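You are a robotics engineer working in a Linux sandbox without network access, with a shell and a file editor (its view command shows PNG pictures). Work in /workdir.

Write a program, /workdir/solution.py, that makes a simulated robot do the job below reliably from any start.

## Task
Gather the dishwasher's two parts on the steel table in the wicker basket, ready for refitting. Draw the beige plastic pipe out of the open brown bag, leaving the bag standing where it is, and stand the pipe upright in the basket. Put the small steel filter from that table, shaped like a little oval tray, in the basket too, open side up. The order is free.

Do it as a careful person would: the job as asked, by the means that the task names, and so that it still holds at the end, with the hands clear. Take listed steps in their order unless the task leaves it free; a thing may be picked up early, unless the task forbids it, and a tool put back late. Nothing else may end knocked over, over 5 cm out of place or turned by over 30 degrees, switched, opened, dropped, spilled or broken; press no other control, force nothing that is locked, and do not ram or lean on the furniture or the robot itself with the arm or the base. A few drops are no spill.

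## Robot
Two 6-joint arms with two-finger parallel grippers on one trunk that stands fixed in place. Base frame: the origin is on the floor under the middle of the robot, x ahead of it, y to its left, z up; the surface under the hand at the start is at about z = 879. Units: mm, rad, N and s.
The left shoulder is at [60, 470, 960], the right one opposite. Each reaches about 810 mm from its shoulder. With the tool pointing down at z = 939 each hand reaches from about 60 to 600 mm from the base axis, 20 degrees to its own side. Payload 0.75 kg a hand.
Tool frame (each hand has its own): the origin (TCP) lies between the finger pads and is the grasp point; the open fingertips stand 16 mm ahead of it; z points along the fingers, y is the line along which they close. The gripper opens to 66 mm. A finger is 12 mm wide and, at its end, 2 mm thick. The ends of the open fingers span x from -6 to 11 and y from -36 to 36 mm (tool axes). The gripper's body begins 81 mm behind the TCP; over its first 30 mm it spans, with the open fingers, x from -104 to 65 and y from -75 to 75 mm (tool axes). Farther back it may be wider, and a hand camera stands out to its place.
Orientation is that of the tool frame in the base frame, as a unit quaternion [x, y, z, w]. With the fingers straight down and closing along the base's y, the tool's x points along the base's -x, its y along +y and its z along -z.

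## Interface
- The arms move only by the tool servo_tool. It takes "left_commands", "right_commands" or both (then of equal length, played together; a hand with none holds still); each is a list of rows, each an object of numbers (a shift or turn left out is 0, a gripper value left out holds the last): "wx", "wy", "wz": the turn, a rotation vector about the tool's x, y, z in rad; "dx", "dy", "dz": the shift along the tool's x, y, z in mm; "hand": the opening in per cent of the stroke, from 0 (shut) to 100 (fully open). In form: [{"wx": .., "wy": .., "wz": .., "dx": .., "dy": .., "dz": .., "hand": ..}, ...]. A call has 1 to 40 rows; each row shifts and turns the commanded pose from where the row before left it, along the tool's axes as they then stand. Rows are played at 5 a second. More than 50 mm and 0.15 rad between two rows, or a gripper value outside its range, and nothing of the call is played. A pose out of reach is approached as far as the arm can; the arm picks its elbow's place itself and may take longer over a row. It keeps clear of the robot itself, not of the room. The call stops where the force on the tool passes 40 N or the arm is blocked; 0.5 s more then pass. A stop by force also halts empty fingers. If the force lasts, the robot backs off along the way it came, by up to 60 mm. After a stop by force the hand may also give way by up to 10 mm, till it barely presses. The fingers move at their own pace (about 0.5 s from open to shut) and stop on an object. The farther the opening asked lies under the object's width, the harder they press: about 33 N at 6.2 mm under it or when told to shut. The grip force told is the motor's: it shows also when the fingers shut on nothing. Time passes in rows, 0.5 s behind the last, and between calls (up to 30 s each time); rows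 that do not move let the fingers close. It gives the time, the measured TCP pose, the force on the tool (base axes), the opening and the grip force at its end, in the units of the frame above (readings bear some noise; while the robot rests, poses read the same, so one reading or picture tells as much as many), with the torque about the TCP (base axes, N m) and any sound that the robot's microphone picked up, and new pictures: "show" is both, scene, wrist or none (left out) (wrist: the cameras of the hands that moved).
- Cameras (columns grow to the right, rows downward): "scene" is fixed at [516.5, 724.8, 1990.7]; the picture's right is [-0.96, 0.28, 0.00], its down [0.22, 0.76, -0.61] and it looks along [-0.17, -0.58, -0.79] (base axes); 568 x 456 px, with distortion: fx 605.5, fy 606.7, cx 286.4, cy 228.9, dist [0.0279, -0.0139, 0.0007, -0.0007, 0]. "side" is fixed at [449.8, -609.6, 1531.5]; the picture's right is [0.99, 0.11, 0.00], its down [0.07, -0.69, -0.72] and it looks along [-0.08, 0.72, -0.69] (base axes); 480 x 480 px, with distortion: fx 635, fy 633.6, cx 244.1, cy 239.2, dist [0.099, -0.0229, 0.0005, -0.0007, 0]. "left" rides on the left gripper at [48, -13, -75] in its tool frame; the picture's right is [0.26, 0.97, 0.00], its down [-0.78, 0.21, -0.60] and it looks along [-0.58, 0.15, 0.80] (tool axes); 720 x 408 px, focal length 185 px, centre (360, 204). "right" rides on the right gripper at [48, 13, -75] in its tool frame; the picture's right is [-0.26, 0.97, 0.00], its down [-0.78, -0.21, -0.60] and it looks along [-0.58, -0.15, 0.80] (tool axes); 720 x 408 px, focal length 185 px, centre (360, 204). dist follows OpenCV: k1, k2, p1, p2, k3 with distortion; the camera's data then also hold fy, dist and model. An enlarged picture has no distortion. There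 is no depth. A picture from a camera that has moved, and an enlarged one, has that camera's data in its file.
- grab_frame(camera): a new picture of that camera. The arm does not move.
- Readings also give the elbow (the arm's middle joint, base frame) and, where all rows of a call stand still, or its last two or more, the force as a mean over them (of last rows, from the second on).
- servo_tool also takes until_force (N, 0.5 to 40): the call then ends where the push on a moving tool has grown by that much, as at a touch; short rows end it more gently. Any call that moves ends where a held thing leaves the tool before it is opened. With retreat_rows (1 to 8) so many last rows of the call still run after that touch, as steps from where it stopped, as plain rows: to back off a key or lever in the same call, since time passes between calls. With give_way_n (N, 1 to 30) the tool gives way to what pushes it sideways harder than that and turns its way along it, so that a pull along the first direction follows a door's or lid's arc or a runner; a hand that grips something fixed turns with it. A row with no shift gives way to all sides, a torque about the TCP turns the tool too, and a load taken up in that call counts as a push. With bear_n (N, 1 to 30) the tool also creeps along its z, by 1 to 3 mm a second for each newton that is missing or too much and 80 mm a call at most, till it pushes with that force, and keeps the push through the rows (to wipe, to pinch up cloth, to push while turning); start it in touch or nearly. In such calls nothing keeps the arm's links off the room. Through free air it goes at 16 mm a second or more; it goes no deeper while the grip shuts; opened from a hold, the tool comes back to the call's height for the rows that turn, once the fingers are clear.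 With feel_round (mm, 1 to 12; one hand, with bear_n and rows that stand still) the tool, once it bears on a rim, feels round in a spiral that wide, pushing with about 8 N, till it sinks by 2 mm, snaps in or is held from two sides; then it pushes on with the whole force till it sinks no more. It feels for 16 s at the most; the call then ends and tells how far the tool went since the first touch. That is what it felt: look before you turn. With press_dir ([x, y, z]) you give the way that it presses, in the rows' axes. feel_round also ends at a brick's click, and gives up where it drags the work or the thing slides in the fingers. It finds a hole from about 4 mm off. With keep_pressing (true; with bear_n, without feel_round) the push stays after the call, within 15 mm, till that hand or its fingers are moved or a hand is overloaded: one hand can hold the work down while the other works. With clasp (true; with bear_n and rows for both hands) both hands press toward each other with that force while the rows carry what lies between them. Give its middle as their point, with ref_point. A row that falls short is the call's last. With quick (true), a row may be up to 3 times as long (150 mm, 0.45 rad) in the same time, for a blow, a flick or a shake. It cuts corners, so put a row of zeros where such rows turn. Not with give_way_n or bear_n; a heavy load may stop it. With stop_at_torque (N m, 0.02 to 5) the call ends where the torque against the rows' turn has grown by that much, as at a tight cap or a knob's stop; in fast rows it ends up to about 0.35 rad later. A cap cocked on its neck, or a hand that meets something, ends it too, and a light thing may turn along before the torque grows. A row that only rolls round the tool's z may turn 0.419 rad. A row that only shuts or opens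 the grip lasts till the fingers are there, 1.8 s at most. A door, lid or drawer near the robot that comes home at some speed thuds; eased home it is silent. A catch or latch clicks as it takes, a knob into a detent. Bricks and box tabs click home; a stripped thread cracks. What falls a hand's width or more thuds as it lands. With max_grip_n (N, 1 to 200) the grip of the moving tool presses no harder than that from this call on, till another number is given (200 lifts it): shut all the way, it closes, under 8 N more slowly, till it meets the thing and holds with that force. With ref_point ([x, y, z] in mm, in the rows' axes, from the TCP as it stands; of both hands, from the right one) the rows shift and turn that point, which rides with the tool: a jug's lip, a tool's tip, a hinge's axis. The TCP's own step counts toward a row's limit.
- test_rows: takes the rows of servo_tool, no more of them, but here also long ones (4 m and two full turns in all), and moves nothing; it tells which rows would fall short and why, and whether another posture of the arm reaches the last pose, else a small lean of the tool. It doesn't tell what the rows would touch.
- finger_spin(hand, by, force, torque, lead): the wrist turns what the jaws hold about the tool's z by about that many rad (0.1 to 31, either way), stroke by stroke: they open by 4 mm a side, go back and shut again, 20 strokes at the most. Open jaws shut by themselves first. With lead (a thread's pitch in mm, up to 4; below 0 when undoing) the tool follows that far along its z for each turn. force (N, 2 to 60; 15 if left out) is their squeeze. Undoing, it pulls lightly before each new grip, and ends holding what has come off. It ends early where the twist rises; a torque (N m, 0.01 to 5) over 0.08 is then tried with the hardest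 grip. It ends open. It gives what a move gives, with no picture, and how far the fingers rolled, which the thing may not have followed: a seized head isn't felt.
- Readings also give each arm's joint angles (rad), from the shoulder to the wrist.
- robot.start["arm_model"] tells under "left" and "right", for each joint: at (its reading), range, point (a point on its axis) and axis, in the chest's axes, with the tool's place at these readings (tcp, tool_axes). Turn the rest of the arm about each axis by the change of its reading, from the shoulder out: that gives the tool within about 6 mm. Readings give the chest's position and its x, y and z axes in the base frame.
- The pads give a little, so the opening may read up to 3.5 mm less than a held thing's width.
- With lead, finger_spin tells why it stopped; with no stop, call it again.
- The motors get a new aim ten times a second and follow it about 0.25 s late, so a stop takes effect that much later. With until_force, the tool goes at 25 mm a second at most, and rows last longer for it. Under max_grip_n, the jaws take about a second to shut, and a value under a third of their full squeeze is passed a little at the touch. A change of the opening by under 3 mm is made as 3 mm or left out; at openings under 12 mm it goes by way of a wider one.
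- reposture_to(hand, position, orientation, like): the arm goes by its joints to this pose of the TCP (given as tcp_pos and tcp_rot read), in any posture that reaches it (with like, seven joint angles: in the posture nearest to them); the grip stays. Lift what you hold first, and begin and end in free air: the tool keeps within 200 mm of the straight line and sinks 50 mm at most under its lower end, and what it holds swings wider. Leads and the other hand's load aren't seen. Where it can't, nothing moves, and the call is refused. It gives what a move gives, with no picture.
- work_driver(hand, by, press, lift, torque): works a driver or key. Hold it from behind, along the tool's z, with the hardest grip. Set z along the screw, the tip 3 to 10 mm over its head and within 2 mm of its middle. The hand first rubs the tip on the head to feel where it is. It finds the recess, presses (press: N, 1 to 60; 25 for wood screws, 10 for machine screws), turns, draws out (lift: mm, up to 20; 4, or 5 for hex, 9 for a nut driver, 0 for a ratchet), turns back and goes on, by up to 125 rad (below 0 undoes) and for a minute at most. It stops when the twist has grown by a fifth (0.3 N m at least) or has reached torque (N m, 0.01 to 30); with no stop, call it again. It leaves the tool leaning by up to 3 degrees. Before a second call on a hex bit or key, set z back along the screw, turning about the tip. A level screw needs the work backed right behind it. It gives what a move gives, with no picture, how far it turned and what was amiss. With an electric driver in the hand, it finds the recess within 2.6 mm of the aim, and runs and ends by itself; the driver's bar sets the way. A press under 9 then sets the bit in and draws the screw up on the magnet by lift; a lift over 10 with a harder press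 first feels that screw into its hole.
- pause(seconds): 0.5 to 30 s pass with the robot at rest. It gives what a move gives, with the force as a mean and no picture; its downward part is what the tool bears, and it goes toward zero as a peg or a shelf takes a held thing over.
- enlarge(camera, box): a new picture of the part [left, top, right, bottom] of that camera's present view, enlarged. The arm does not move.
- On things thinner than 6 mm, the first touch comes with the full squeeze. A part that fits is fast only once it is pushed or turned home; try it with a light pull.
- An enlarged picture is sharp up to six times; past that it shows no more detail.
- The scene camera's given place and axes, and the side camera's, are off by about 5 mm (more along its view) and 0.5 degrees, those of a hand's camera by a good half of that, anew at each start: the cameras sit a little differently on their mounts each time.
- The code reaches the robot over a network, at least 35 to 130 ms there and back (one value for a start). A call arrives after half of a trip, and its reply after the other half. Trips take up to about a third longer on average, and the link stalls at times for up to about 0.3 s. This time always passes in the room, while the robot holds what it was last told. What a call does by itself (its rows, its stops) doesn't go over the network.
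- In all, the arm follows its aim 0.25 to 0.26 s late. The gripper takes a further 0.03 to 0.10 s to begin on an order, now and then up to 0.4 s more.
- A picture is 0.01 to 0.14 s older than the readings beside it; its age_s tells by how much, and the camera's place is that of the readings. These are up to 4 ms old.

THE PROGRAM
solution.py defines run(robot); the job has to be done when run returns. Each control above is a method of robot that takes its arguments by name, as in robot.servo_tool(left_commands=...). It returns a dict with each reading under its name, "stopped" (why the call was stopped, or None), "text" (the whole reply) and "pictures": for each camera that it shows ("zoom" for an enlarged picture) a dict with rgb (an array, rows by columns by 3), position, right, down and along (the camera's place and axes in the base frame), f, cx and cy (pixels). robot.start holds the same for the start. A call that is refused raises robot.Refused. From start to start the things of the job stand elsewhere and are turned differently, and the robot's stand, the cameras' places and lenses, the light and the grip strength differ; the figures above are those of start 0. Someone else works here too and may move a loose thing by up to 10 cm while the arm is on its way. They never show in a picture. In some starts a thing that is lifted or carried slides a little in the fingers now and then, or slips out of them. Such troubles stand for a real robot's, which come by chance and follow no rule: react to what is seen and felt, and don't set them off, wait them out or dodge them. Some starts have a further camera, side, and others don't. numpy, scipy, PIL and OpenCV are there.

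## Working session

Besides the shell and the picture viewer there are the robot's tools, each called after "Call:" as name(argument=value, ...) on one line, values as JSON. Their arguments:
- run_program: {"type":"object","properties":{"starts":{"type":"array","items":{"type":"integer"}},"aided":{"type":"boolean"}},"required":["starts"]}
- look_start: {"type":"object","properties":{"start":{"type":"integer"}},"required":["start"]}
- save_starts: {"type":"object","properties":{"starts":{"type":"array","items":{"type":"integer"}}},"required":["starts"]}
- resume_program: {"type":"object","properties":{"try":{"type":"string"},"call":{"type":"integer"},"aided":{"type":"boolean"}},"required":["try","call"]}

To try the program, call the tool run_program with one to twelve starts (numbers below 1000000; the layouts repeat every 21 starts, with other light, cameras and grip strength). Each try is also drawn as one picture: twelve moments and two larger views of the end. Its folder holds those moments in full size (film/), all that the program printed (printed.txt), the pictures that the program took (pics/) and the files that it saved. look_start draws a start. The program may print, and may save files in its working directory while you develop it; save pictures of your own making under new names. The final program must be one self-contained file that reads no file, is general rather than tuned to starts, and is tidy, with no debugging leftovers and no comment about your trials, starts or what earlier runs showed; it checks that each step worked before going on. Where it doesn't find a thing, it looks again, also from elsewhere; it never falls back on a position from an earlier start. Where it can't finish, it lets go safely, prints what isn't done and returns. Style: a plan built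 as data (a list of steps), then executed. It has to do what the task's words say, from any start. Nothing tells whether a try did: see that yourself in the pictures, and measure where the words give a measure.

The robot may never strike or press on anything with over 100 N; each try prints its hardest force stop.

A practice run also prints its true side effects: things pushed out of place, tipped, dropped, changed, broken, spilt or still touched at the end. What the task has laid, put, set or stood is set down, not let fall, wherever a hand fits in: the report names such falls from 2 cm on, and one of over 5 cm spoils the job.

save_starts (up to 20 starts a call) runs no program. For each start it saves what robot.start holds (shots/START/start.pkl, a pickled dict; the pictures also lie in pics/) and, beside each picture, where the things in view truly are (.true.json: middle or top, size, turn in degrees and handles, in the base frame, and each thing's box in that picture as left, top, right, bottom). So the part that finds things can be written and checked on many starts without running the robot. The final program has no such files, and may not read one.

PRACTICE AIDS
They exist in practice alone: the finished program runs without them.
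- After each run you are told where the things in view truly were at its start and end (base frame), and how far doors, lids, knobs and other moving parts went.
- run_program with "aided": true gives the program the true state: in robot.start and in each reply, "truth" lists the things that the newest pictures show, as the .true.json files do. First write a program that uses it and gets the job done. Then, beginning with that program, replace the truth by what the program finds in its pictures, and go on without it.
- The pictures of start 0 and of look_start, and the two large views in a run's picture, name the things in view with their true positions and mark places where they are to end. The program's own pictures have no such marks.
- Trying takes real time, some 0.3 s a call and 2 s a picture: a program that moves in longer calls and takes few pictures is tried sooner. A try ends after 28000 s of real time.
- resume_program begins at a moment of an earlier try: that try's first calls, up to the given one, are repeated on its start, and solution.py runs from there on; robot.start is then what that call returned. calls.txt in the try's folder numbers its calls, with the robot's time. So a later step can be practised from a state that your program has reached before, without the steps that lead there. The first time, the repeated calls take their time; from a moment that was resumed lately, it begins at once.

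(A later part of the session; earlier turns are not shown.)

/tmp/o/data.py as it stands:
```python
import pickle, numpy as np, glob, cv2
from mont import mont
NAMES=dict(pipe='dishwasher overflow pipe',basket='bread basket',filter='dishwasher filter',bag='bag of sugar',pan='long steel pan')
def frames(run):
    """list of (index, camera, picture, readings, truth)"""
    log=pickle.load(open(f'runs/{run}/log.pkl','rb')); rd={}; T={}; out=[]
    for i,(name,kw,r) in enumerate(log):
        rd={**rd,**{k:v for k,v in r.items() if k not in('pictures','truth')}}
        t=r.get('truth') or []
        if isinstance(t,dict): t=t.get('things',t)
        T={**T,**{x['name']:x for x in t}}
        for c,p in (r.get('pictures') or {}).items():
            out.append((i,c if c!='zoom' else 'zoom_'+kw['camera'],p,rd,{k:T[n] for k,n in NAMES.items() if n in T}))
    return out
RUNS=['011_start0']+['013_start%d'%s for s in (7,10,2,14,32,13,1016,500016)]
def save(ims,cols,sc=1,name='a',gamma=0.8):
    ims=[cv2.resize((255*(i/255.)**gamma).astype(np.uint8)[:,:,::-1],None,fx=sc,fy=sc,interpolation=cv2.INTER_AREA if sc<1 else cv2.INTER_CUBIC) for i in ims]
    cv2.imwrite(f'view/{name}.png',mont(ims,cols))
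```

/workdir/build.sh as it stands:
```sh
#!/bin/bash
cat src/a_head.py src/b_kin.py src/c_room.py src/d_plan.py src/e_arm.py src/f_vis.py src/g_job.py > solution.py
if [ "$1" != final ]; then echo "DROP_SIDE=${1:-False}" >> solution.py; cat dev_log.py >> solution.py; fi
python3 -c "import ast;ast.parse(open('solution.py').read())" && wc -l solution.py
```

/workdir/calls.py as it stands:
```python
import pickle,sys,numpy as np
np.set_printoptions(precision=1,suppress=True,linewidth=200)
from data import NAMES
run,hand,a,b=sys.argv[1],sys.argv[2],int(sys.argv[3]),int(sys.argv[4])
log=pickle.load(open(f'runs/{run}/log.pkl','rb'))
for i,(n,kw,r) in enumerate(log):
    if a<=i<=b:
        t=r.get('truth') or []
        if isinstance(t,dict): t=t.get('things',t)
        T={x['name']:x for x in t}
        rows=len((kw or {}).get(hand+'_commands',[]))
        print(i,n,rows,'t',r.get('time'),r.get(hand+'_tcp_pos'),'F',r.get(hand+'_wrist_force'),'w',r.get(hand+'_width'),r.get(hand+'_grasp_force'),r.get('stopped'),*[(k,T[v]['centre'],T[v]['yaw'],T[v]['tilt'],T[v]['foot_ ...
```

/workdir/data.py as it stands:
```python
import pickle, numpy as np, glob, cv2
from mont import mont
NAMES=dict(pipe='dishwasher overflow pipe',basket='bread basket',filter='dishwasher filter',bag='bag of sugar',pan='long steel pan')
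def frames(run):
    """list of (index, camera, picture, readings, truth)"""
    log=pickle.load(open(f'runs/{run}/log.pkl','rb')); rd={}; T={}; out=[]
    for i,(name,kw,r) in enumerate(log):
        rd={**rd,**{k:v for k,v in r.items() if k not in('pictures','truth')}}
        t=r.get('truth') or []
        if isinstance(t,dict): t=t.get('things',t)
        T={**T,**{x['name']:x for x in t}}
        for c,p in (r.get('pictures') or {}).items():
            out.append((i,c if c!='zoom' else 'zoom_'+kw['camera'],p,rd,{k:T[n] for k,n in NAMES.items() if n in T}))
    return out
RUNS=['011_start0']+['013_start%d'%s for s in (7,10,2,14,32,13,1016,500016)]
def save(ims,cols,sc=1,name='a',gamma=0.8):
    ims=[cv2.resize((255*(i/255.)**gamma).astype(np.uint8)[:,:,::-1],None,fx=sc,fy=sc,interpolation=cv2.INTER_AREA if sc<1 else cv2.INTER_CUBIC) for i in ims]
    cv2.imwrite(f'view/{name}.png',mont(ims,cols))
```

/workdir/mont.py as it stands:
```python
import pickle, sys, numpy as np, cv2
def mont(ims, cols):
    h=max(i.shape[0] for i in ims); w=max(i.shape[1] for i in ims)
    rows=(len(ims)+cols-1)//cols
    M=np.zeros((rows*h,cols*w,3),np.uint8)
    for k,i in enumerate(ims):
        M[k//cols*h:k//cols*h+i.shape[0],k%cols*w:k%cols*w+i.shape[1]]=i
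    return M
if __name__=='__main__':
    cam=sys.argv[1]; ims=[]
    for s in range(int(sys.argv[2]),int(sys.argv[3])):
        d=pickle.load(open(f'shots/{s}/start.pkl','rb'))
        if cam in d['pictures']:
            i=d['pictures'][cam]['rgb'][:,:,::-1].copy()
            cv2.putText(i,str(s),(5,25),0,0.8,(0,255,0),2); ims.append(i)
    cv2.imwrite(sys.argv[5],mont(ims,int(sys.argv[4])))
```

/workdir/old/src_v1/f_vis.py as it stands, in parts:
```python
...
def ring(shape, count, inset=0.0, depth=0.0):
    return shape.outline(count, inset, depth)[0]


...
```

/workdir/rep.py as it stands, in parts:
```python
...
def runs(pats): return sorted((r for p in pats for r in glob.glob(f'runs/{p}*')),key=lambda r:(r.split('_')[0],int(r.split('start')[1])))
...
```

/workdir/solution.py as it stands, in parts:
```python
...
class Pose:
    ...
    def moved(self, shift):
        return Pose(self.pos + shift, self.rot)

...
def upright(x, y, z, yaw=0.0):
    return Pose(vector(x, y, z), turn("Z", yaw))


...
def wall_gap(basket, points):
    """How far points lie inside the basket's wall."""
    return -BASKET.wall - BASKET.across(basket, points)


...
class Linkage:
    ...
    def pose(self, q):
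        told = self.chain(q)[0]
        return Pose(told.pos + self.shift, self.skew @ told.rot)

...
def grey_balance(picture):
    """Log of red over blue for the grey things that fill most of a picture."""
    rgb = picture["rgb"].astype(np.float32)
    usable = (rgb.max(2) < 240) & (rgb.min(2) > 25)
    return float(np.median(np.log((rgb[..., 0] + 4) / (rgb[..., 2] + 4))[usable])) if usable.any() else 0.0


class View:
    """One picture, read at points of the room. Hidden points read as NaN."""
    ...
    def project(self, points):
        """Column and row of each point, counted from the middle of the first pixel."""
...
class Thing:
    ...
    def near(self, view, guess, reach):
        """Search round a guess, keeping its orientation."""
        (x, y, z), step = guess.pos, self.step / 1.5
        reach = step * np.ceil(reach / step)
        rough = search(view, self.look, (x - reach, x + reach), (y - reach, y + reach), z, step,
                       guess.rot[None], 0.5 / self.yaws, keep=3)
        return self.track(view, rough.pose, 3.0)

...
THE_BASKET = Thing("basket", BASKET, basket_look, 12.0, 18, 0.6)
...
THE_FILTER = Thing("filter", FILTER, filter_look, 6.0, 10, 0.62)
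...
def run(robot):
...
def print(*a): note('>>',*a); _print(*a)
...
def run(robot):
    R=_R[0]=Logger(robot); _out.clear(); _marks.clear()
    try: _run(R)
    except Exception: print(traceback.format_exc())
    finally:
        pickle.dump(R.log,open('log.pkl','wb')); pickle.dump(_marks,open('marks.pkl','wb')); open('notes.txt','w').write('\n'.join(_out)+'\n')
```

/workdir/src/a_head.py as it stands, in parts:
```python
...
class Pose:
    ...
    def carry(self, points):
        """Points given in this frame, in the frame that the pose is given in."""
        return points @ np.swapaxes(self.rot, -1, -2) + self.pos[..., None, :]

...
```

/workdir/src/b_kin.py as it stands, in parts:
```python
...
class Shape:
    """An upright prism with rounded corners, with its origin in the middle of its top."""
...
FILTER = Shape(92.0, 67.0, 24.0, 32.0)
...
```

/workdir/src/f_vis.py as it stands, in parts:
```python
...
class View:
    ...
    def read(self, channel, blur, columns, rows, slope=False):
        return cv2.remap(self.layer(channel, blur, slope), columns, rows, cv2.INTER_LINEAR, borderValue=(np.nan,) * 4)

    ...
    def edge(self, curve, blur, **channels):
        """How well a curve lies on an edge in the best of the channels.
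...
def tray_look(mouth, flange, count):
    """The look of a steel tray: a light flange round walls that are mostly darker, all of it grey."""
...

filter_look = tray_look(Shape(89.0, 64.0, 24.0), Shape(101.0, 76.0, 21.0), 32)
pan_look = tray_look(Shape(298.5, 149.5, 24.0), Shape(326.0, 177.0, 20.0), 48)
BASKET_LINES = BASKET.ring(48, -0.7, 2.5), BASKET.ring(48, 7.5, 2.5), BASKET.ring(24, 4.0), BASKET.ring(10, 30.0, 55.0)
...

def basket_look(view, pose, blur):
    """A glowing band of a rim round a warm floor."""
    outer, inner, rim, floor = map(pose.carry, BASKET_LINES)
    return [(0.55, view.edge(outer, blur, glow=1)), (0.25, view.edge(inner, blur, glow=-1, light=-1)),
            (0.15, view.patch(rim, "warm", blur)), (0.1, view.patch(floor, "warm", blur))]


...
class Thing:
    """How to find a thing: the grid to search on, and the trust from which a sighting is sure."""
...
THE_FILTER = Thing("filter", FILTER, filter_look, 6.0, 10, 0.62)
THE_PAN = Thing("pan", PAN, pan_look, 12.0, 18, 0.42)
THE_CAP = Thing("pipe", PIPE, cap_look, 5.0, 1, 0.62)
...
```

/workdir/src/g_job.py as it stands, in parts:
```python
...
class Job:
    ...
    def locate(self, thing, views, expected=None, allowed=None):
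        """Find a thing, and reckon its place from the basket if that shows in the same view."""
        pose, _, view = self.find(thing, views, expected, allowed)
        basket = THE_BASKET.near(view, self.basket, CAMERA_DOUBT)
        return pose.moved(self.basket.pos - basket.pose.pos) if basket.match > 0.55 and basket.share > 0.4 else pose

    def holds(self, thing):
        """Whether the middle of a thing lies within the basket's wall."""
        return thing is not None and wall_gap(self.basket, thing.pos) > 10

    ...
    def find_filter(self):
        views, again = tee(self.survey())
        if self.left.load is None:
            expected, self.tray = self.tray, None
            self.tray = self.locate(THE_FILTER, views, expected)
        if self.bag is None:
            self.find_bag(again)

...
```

```bash
cd /workdir && grep "STOP\|^==" runs/023_start3009/notes.txt | cut -c1-110 | awk '/STOP/{print last; print} {last=""} /^==/{last=$0}' | grep -v '^$'; sed -n '/== set the filter down/,/== face/p' runs/023_start3009/notes.txt | grep -v "truth" | cut -c1-170;  sed -n '/== last look/,$p' runs/023_start3009/notes.txt | grep -v "truth" | cut -c1-170; ls runs/023_start3009/pics | tail -12
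```

```text
== reach for the filter #20 t39.6
   STOP 22 reposture_to stopped (left hand): the force on the tool passed its limit at 40 N (the readings are 
   STOP 23 servo_tool stopped in row 4 (left hand): the force on the tool passed its limit at 40 N (the readin
== pinch the filter and lift it #31 t58.1
   STOP 31 servo_tool stopped in row 5 (left hand): the force on the tool passed its limit at 40 N (the readin
   STOP 32 servo_tool stopped in row 2 (left hand): the force on the tool passed its limit at 40 N (the readin
   STOP 36 servo_tool stopped in row 5 (left hand): the force on the tool passed its limit at 40 N (the readin
   STOP 38 servo_tool stopped in row 5 (left hand): the force on the tool passed its limit at 40 N (the readin
   STOP 40 servo_tool stopped in row 5 (left hand): the force on the tool passed its limit at 40 N (the readin
== carry the filter over the basket #41 t77.7
   STOP 47 servo_tool stopped in row 4 (left hand): the force on the tool passed its limit at 40 N (the readin
== withdraw #62 t113.7
   STOP 62 servo_tool stopped in row 4 (left hand): the force on the tool passed its limit at 40 N (the readin
   STOP 63 servo_tool stopped in row 4 (left hand): the force on the tool passed its limit at 40 N (the readin
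== set the filter down #51 t90.9
     track basket #[61] match 0.72 share 0.50 trust 0.51 [593.  -2. 950.] yaw 171 tilt 0.0 moved [-0.4 -5.4  6.1]
     near filter #[61] match 0.67 share 0.62 trust 0.53 [601.  -5. 916.] yaw 85 tilt 0.0 moved [ 5.1  4.6 -3.3]
== withdraw #62 t113.7
   STOP 62 servo_tool stopped in row 4 (left hand): the force on the tool passed its limit at 40 N (the readings are from 
   STOP 63 servo_tool stopped in row 4 (left hand): the force on the tool passed its limit at 40 N (the readings are from 
   end left [ 295.  727. 1083.] w 19.4 shift [  5.  21. -10.] skew [-2.   2.3  0.1] load None
== look #67 t124.1
     near basket #[67] match 0.82 share 1.00 trust 0.82 [594.   3. 944.] yaw 171 tilt 0.0 moved [0. 0. 0.]
     near filter #[67] match 0.49 share 1.00 trust 0.49 [616. -11. 915.] yaw 86 tilt 0.0 moved [15.3 -6.1  0. ]
     find filter #[67] match 0.51 share 1.00 trust 0.51 [617. -15. 911.] yaw 85 tilt 0.0 
     near filter #[68] match 0.37 share 1.00 trust 0.37 [619.  -0. 915.] yaw 83 tilt 0.0 moved [18.3  4.5  0. ]
     find filter #[68] match 0.35 share 1.00 trust 0.35 [528. 351. 911.] yaw 9 tilt 0.0 
     near filter #[70] match 0.00 share 0.00 trust 0.00 [577. -29. 915.] yaw 85 tilt 0.0 moved [-24. -24.   0.]
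     find filter #[70] match 0.53 share 0.76 trust 0.46 [ 467. -139.  912.] yaw 2 tilt 0.0 
     near filter #[72] match 0.45 share 0.18 trust 0.19 [612. -30. 910.] yaw 85 tilt 0.0 moved [ 10.9 -25.1  -4.5]
     find filter #[72] match 0.26 share 1.00 trust 0.26 [780. 395. 912.] yaw 135 tilt 0.0 
     near filter #[74] match 0.38 share 1.00 trust 0.38 [608.   4. 911.] yaw 83 tilt 0.0 moved [ 7.2  8.6 -4. ]
     find filter #[74] match 0.39 share 1.00 trust 0.39 [ 470. -137.  909.] yaw 168 tilt 0.0 
     near basket #[67] match 0.82 share 1.00 trust 0.82 [594.   3. 944.] yaw 171 tilt 0.0 moved [ 0.1 -0.   0. ]
   end left [ 378.  411. 1124.] w 19.4 shift [  5.  21. -10.] skew [-2.8  1.6  0.1] load None
== look #75 t135.6
     near basket #[75] match 0.81 share 1.00 trust 0.81 [594.   3. 944.] yaw 171 tilt 0.0 moved [ 0.  -0.1  0. ]
     near bag #[75] match 0.68 share 1.00 trust 0.68 [ 581. -147. 1017.] yaw -5 tilt 0.0 moved [-0.1  0.7  0. ]
     near basket #[75] match 0.81 share 1.00 trust 0.81 [594.   3. 944.] yaw 171 tilt 0.0 moved [-0.   0.1  0. ]
== face the pipe #76 t135.6
== last look #116 t215.2
     near basket #[116] match 0.78 share 1.00 trust 0.78 [594.   3. 944.] yaw 171 tilt 0.0 moved [0.  0.1 0. ]
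     near filter #[116] match 0.49 share 1.00 trust 0.49 [617. -15. 911.] yaw 86 tilt 0.0 moved [0.2 0.1 0. ]
     find filter #[116] match 0.48 share 1.00 trust 0.48 [617. -14. 911.] yaw 85 tilt 0.0 
     near filter #[117] match 0.30 share 1.00 trust 0.30 [623.   4. 911.] yaw 83 tilt 0.0 moved [ 6.  18.4  0. ]
     find filter #[117] match 0.34 share 1.00 trust 0.34 [520. 350. 911.] yaw 1 tilt 0.0 
     near filter #[119] match 0.00 share 0.00 trust 0.00 [593. -39. 911.] yaw 85 tilt 0.0 moved [-24. -24.   0.]
     find filter #[119] match 0.53 share 0.74 trust 0.46 [ 467. -139.  910.] yaw 6 tilt 0.0 
     near filter #[121] match 0.18 share 0.16 trust 0.07 [590. -15. 907.] yaw 85 tilt 0.0 moved [-26.2   0.2  -3.6]
     find filter #[121] match 0.26 share 1.00 trust 0.26 [284. 168. 909.] yaw 89 tilt 0.0 
     near filter #[123] match 0.40 share 1.00 trust 0.40 [615.  -5. 906.] yaw 82 tilt 0.0 moved [-1.5  9.4 -5.4]
     find filter #[123] match 0.43 share 1.00 trust 0.43 [ 469. -130.  912.] yaw 172 tilt 0.0 
>> last look: the filter is not to be seen
   end left [ 378.  411. 1124.] w 19.4 shift [  5.  21. -10.] skew [-2.8  1.7  0.1] load None
>> NOT DONE: the filter lies in the basket, open side up
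== last look #124 t228.2
     near basket #[124] match 0.77 share 1.00 trust 0.77 [594.   3. 944.] yaw 171 tilt 0.0 moved [-0.  0.  0.]
     near pipe #[124] match 0.62 share 1.00 trust 0.62 [ 531.  -15. 1055.] yaw -2 tilt 0.0 moved [ 0.  -0.2  0. ]
     near basket #[124] match 0.77 share 1.00 trust 0.77 [594.   3. 944.] yaw 171 tilt 0.0 moved [ 0. -0.  0.]
>> Done: the pipe stands upright in the basket
== withdraw #125 t228.2
   end left [ 295.  726. 1084.] w 19.4 shift [  5.  21. -10.] skew [-2.8  1.7  0.1] load None
144_zoom.json
144_zoom.png
145_zoom.json
145_zoom.png
148_left.json
148_left.png
150_left.json
150_left.png
152_left.json
152_left.png
153_zoom.json
153_zoom.png
```

View /workdir/runs/023_start3009/film.png

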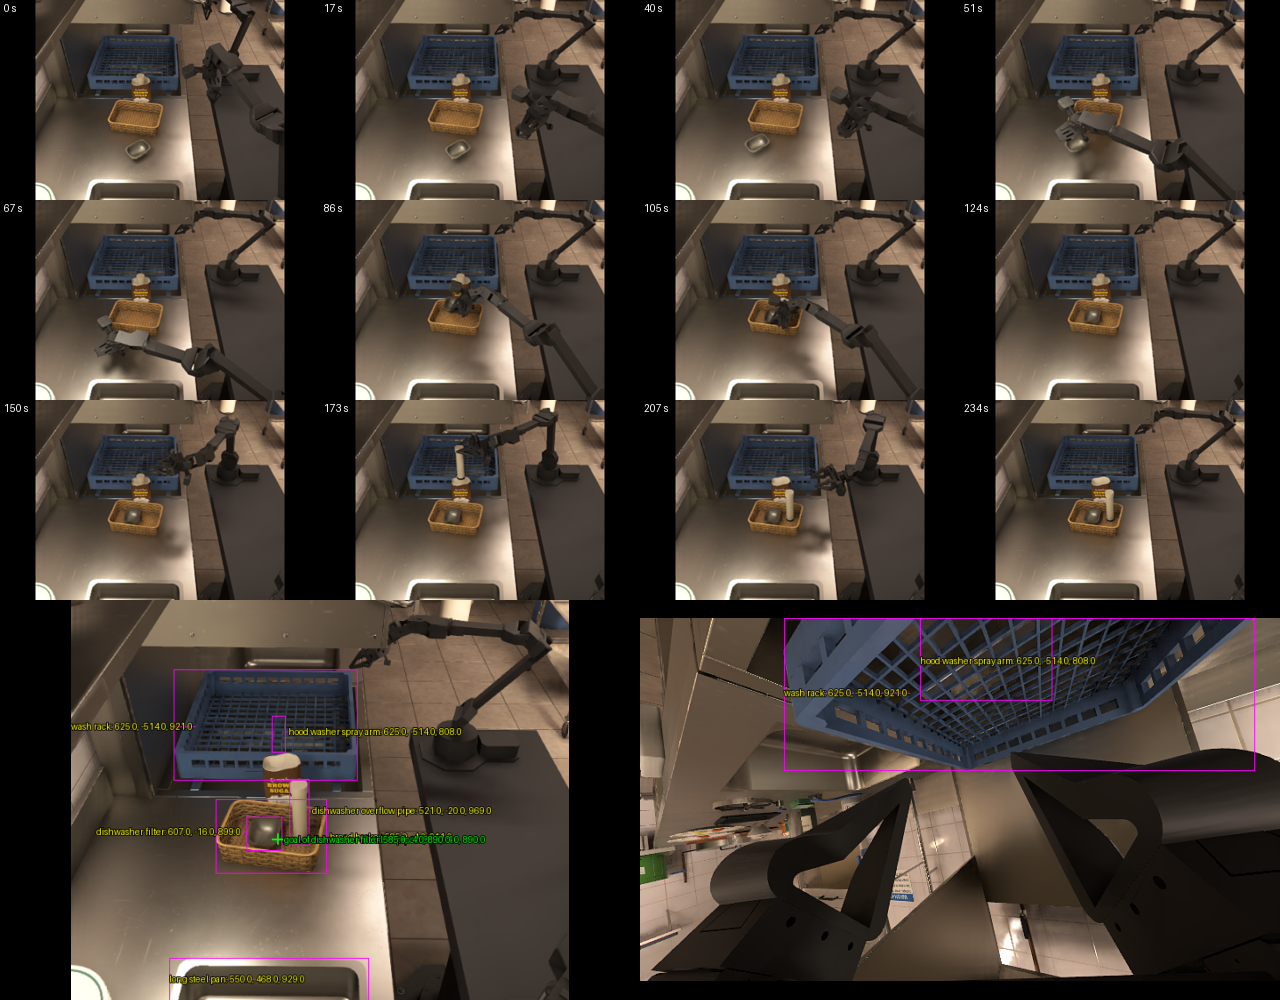

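```bash
cd /workdir && cat > t_in.py <<'EOF'
import pickle,sys,numpy as np,importlib.util,multiprocessing as mp,cv2
from rep import runs
from data import NAMES
spec=importlib.util.spec_from_file_location('S','solution.py'); S=importlib.util.module_from_spec(spec); sys.modules['S']=S; spec.loader.exec_module(S)
def last(run):
    log=pickle.load(open(run+'/log.pkl','rb')); out=[]
    for cam in ('scene','side'):
        E=[r for n,kw,r in log if n=='enlarge' and kw['camera']==cam]
        if not E: continue
        t=E[-1].get('truth') or []
        if isinstance(t,dict): t=t.get('things',t)
        T={x['name']:x for x in t}
        if NAMES['filter'] not in T or NAMES['basket'] not in T: continue
        v=S.View(E[-1]['pictures']['zoom'],S.grey_balance(log[0][2]['pictures'][cam])); S._depth[0]=5
        B,F=[S.upright(*T[NAMES[k]]['centre'][:2],T[NAMES[k]]['foot_top_z'][1],np.radians(T[NAMES[k]]['yaw'])) for k in('basket','filter')]
        if S.wall_gap(B,F.pos)<10: continue
        b=S.THE_BASKET.near(v,B,50).pose; out.append((cam,v,b,F.moved(b.pos-B.pos)))
    return out
def job(run):
    res=[]
    for cam,v,b,F in last(run):
        s=S.THE_FILTER.near(v,F.moved([10,-10,0]),24.); c=np.array(v.project(b.pos)); r=int(140*v.picture['f']/np.linalg.norm(b.pos-v.camera.pos))
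        im=cv2.getRectSubPix(v.picture['rgb'],(2*r,int(1.6*r)),tuple(map(float,c)))
        res.append((s.trust,run[5:],cam,np.linalg.norm((s.pose.pos-F.pos)[:2]),cv2.resize(im,(300,240))))
    return res
if __name__=='__main__':
    with mp.Pool(2) as P: A=sorted(sum(P.map(job,runs(sys.argv[1:])),[]),key=lambda a:a[0])
    print(len(A),*['%.2f %s %s %.0f;'%a[:4] for a in A[:14]],'max err',max(a[3] for a in A))
    cv2.imwrite('view/in.png',np.vstack([np.hstack([a[4] for a in A[i:i+4]]) for i in (0,4)])[...,::-1])
EOF
OMP_NUM_THREADS=1 python3 t_in.py 019 020 021 022 023
```

```text
45 0.29 023_start3009 side 4; 0.50 023_start3011 scene 2; 0.50 023_start3009 scene 2; 0.60 021_start44 side 4; 0.63 020_start2106 scene 3; 0.65 019_start9 scene 1; 0.67 021_start2 scene 3; 0.69 022_start52 scene 3; 0.70 022_start2110 scene 2; 0.72 022_start44 side 4; 0.74 023_start3003 scene 2; 0.76 020_start2101 scene 2; 0.79 021_start44 scene 6; 0.79 020_start2100 scene 1; max err 5.658808697508493
```

View /workdir/view/in.png

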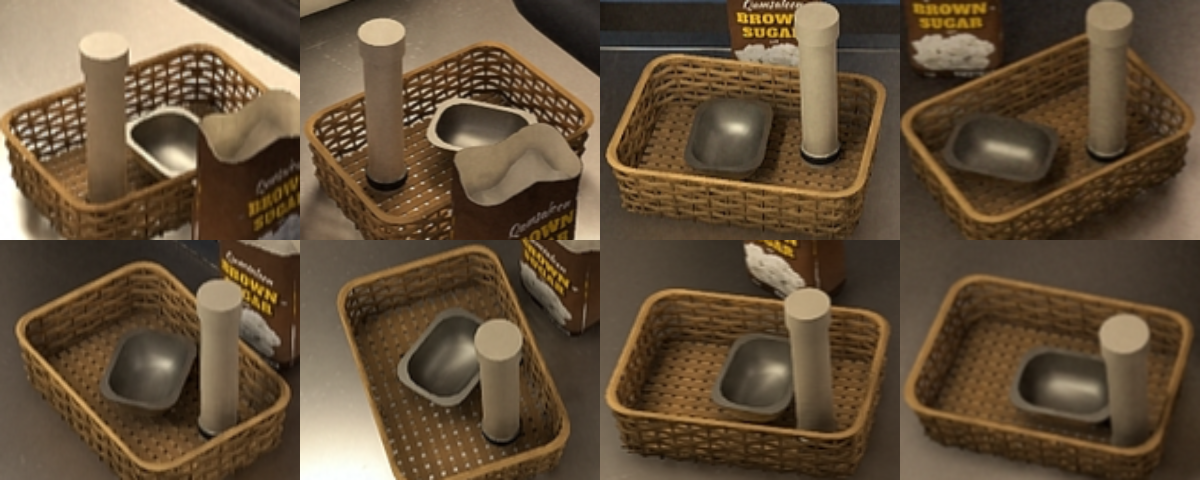

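```bash
cd /workdir && python3 - <<'EOF'
p='src/f_vis.py'; s=open(p).read()
def rep(a,b,n=1):
    global s
    assert s.count(a)==n,(a,s.count(a)); s=s.replace(a,b)
rep('''filter_look = tray_look(Shape(89.0, 64.0, 24.0), Shape(101.0, 76.0, 21.0), 32)
''','''FILTER_FLANGE = Shape(101.0, 76.0, 21.0)
filter_look = tray_look(Shape(89.0, 64.0, 24.0), FILTER_FLANGE, 32)
''')
rep('''def basket_look(''','''def laid_filter_look(view, pose, blur):
    """In the basket the filter lies in the shade, but stands out grey from the warm floor."""
    return [*filter_look(view, pose, blur), (0.3, view.edge(pose.carry(FILTER_FLANGE.ring(32)), blur, warm=-1))]


def basket_look(''')
rep('''THE_PAN = Thing''','''THE_LAID_FILTER = Thing("filter", FILTER, laid_filter_look, 6.0, 10, 0.62)
THE_PAN = Thing''')
open(p,'w').write(s)
p='src/g_job.py'; s=open(p).read()
rep('''            expected, self.tray = self.tray, None
            self.tray = self.locate(THE_FILTER, views, expected)
''','''            self.tray = self.locate(THE_LAID_FILTER if self.holds(self.tray) else THE_FILTER, views, self.tray)
''')
open(p,'w').write(s)
EOF
./build.sh; sed -i 's/S.THE_FILTER.near/S.THE_LAID_FILTER.near/' t_in.py; OMP_NUM_THREADS=1 python3 t_in.py 019 020 021 022 023
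grep -h "held held" runs/019*/notes.txt runs/02*/notes.txt | sed 's/.*moved \[\(.*\)\] true.*/\1/' | awk '{print $3}' | sort -n | (head -12; echo ..; tail -4) | tr '\n' ' '; echo; grep "held held\|load (" runs/023_start3008/notes.txt | grep -v "end left" | cut -c1-170; python3 calls.py 023_start3008 right 66 88 pipe | cut -c1-200 | grep -v grab
```

```text
1433 solution.py
45 0.41 023_start3009 side 4; 0.64 023_start3011 scene 2; 0.74 023_start3009 scene 1; 0.85 019_start9 scene 1; 0.86 021_start44 side 3; 0.87 021_start2 scene 3; 0.87 022_start2110 scene 2; 0.88 022_start52 scene 3; 0.90 020_start2106 scene 3; 0.99 022_start44 side 4; 1.02 023_start3003 scene 2; 1.02 020_start2101 scene 2; 1.05 020_start2111 scene 1; 1.05 020_start2100 scene 1; max err 5.327326789723838
-16.1 -3.5 -2.7 -2.1 -1.4 -1.4 -1.3 -1.3 -1.3 -1.3 -1.1 -1. .. 
   end right [ 447. -149. 1194.] w 35.6 shift [-20.  -2.   1.] skew [ 2.1  0.7 -0.9] load (array([  1.6,  -0.1, -12.5]), 'tilt 1.0')
     held held #[70] match 0.69 share 1.00 [ 447. -146. 1206.] tilt 1.4 moved [ 1.1  3.  -0.5] true tilt 2
     held held #[73] match 0.66 share 0.97 [ 486.   75. 1138.] tilt 2.9 moved [-6.1 -4.   0.3] true tilt 2
   end right [ 500.   78. 1125.] w 33.8 shift [-20.  -2.   1.] skew [ 2.1  1.3 -0.3] load (array([  7.6,  -2.4, -12.8]), 'tilt 0.2')
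     held held #[83] match 0.68 share 0.97 [ 489.   75. 1051.] tilt 1.5 moved [-3.1 -1.3 -0.2] true tilt 0
66 servo_tool 7 t 119.0 [467.8, -146.8, 1040.9] F [4.4, 8.5, 2.6] w 65.9 0.2 None ('pipe', [460.0, -150.0, 968.0], 180.0, 0, [882.0, 1054.0])
68 servo_tool 4 t 121.5 [467.8, -146.8, 1040.8] F [1.0, 3.4, -0.7] w 35.6 13.0 None ('pipe', [460.0, -149.0, 968.0], -180.0, 1, [882.0, 1055.0])
69 servo_tool 21 t 126.3 [466.1, -146.9, 1193.1] F [-5.0, -8.2, -9.8] w 35.6 13.3 None ('pipe', [459.0, -149.0, 1121.0], -179.0, 2, [1034.0, 1208.0])
71 servo_tool 15 t 131.3 [496.5, 53.1, 1200.6] F [-7.7, -12.1, -8.5] w 33.8 11.8 None ('pipe', [485.0, 47.0, 1131.0], -134.0, 2, [1045.0, 1218.0])
72 servo_tool 10 t 133.9 [514.2, 78.6, 1125.5] F [-10.7, -17.7, -8.6] w 33.8 11.7 None ('pipe', [503.0, 72.0, 1056.0], -134.0, 2, [969.0, 1143.0])
74 enlarge 0 t None None F None w None None None ('pipe', [503.0, 72.0, 1057.0], -134.0, 2, [970.0, 1143.0])
75 servo_tool 6 t 137.6 [519.0, 79.3, 1125.2] F [7.9, 13.0, 4.2] w 33.8 12.1 None ('pipe', [507.0, 69.0, 1057.0], -128.0, 1, [971.0, 1144.0])
76 servo_tool 11 t 138.8 [517.2, 79.4, 1120.9] F [-18.0, -27.0, -10.8] w 33.8 12.3 stopped in row 4 (right hand): the force on the tool passed its limit at 40 N (the readings are from after the stop);
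77 servo_tool 11 t 141.6 [519.2, 82.5, 1051.6] F [7.2, 13.0, 0.7] w 33.5 12.6 None ('pipe', [505.0, 71.0, 983.0], -128.0, 1, [897.0, 1070.0])
78 servo_tool 5 t 143.2 [517.5, 81.7, 1048.3] F [-2.9, -4.0, -5.6] w 33.5 13.3 None ('pipe', [503.0, 70.0, 980.0], -128.0, 1, [893.0, 1066.0])
79 servo_tool 5 t 144.8 [518.6, 80.2, 1058.8] F [-6.2, -13.6, -6.0] w 33.5 12.3 None ('pipe', [505.0, 69.0, 990.0], -129.0, 1, [904.0, 1077.0])
80 servo_tool 12 t 147.8 [518.9, 80.3, 1038.2] F [7.3, 13.2, 6.3] w 33.5 12.8 None ('pipe', [506.0, 70.0, 969.0], -129.0, 1, [883.0, 1055.0])
81 servo_tool 12 t 150.8 [518.9, 80.6, 1038.2] F [8.5, 14.8, 6.8] w 33.5 13.1 None ('pipe', [506.0, 70.0, 969.0], -128.0, 0, [883.0, 1055.0])
82 reposture_to 0 t 151.6 [518.6, 80.7, 1038.2] F [-2.1, -6.2, -5.3] w 33.5 12.9 None ('pipe', [506.0, 70.0, 969.0], -128.0, 0, [883.0, 1055.0])
84 servo_tool 4 t 153.7 [519.1, 80.3, 1039.4] F [5.1, 9.0, -1.2] w 44.6 0.1 None ('pipe', [506.0, 71.0, 969.0], -128.0, 0, [883.0, 1055.0])
85 servo_tool 4 t 155.3 [519.3, 80.3, 1040.0] F [-1.0, -1.7, -4.6] w 65.5 0.1 None ('pipe', [506.0, 71.0, 969.0], -128.0, 0, [883.0, 1055.0])
86 servo_tool 11 t 158.1 [471.0, 42.1, 1091.9] F [0.0, 1.1, 0.6] w 65.5 0.1 None ('pipe', [506.0, 71.0, 969.0], -128.0, 0, [883.0, 1055.0])
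87 servo_tool 5 t 159.7 [470.6, 45.0, 1082.6] F [6.5, 10.0, 2.7] w 65.5 0.1 None ('pipe', [506.0, 71.0, 969.0], -128.0, 0, [883.0, 1055.0])
```

```bash
cd /workdir && ls && cat build.sh && wc -l src/* solution.py && ls runs | tail -5
```

```text
build.sh
calls.py
chan.py
chk.py
data.py
dev_log.py
e1.py
e2.py
e3.py
e4.py
e5.py
e6.py
gaps.py
lib0.py
marks.py
mont.py
moved.npy
moves.py
old
pics
rep.py
runs
shots
show.py
sink.py
slide.py
solution.py
src
start0
summ.py
t.py
t2.py
t3.py
t_dim.py
t_false.py
t_family.py
t_held.py
t_held2.py
t_in.py
t_moved.py
t_opt.py
t_pipe.py
t_pipe0.py
t_plan.py
t_plan2.py
t_plan3.py
t_plan4.py
t_reach.py
t_show.py
t_sum.py
t_tr.py
t_tr2.py
t_vis.py
t_wrist.py
view
vis0.py
#!/bin/bash
cat src/a_head.py src/b_kin.py src/c_room.py src/d_plan.py src/e_arm.py src/f_vis.py src/g_job.py > solution.py
if [ "$1" != final ]; then echo "DROP_SIDE=${1:-False}" >> solution.py; cat dev_log.py >> solution.py; fi
python3 -c "import ast;ast.parse(open('solution.py').read())" && wc -l solution.py
   103 src/a_head.py
    72 src/b_kin.py
   103 src/c_room.py
   135 src/d_plan.py
   153 src/e_arm.py
   326 src/f_vis.py
   476 src/g_job.py
  1433 solution.py
  2801 total
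023_start3007
023_start3008
023_start3009
023_start3010
023_start3011
```

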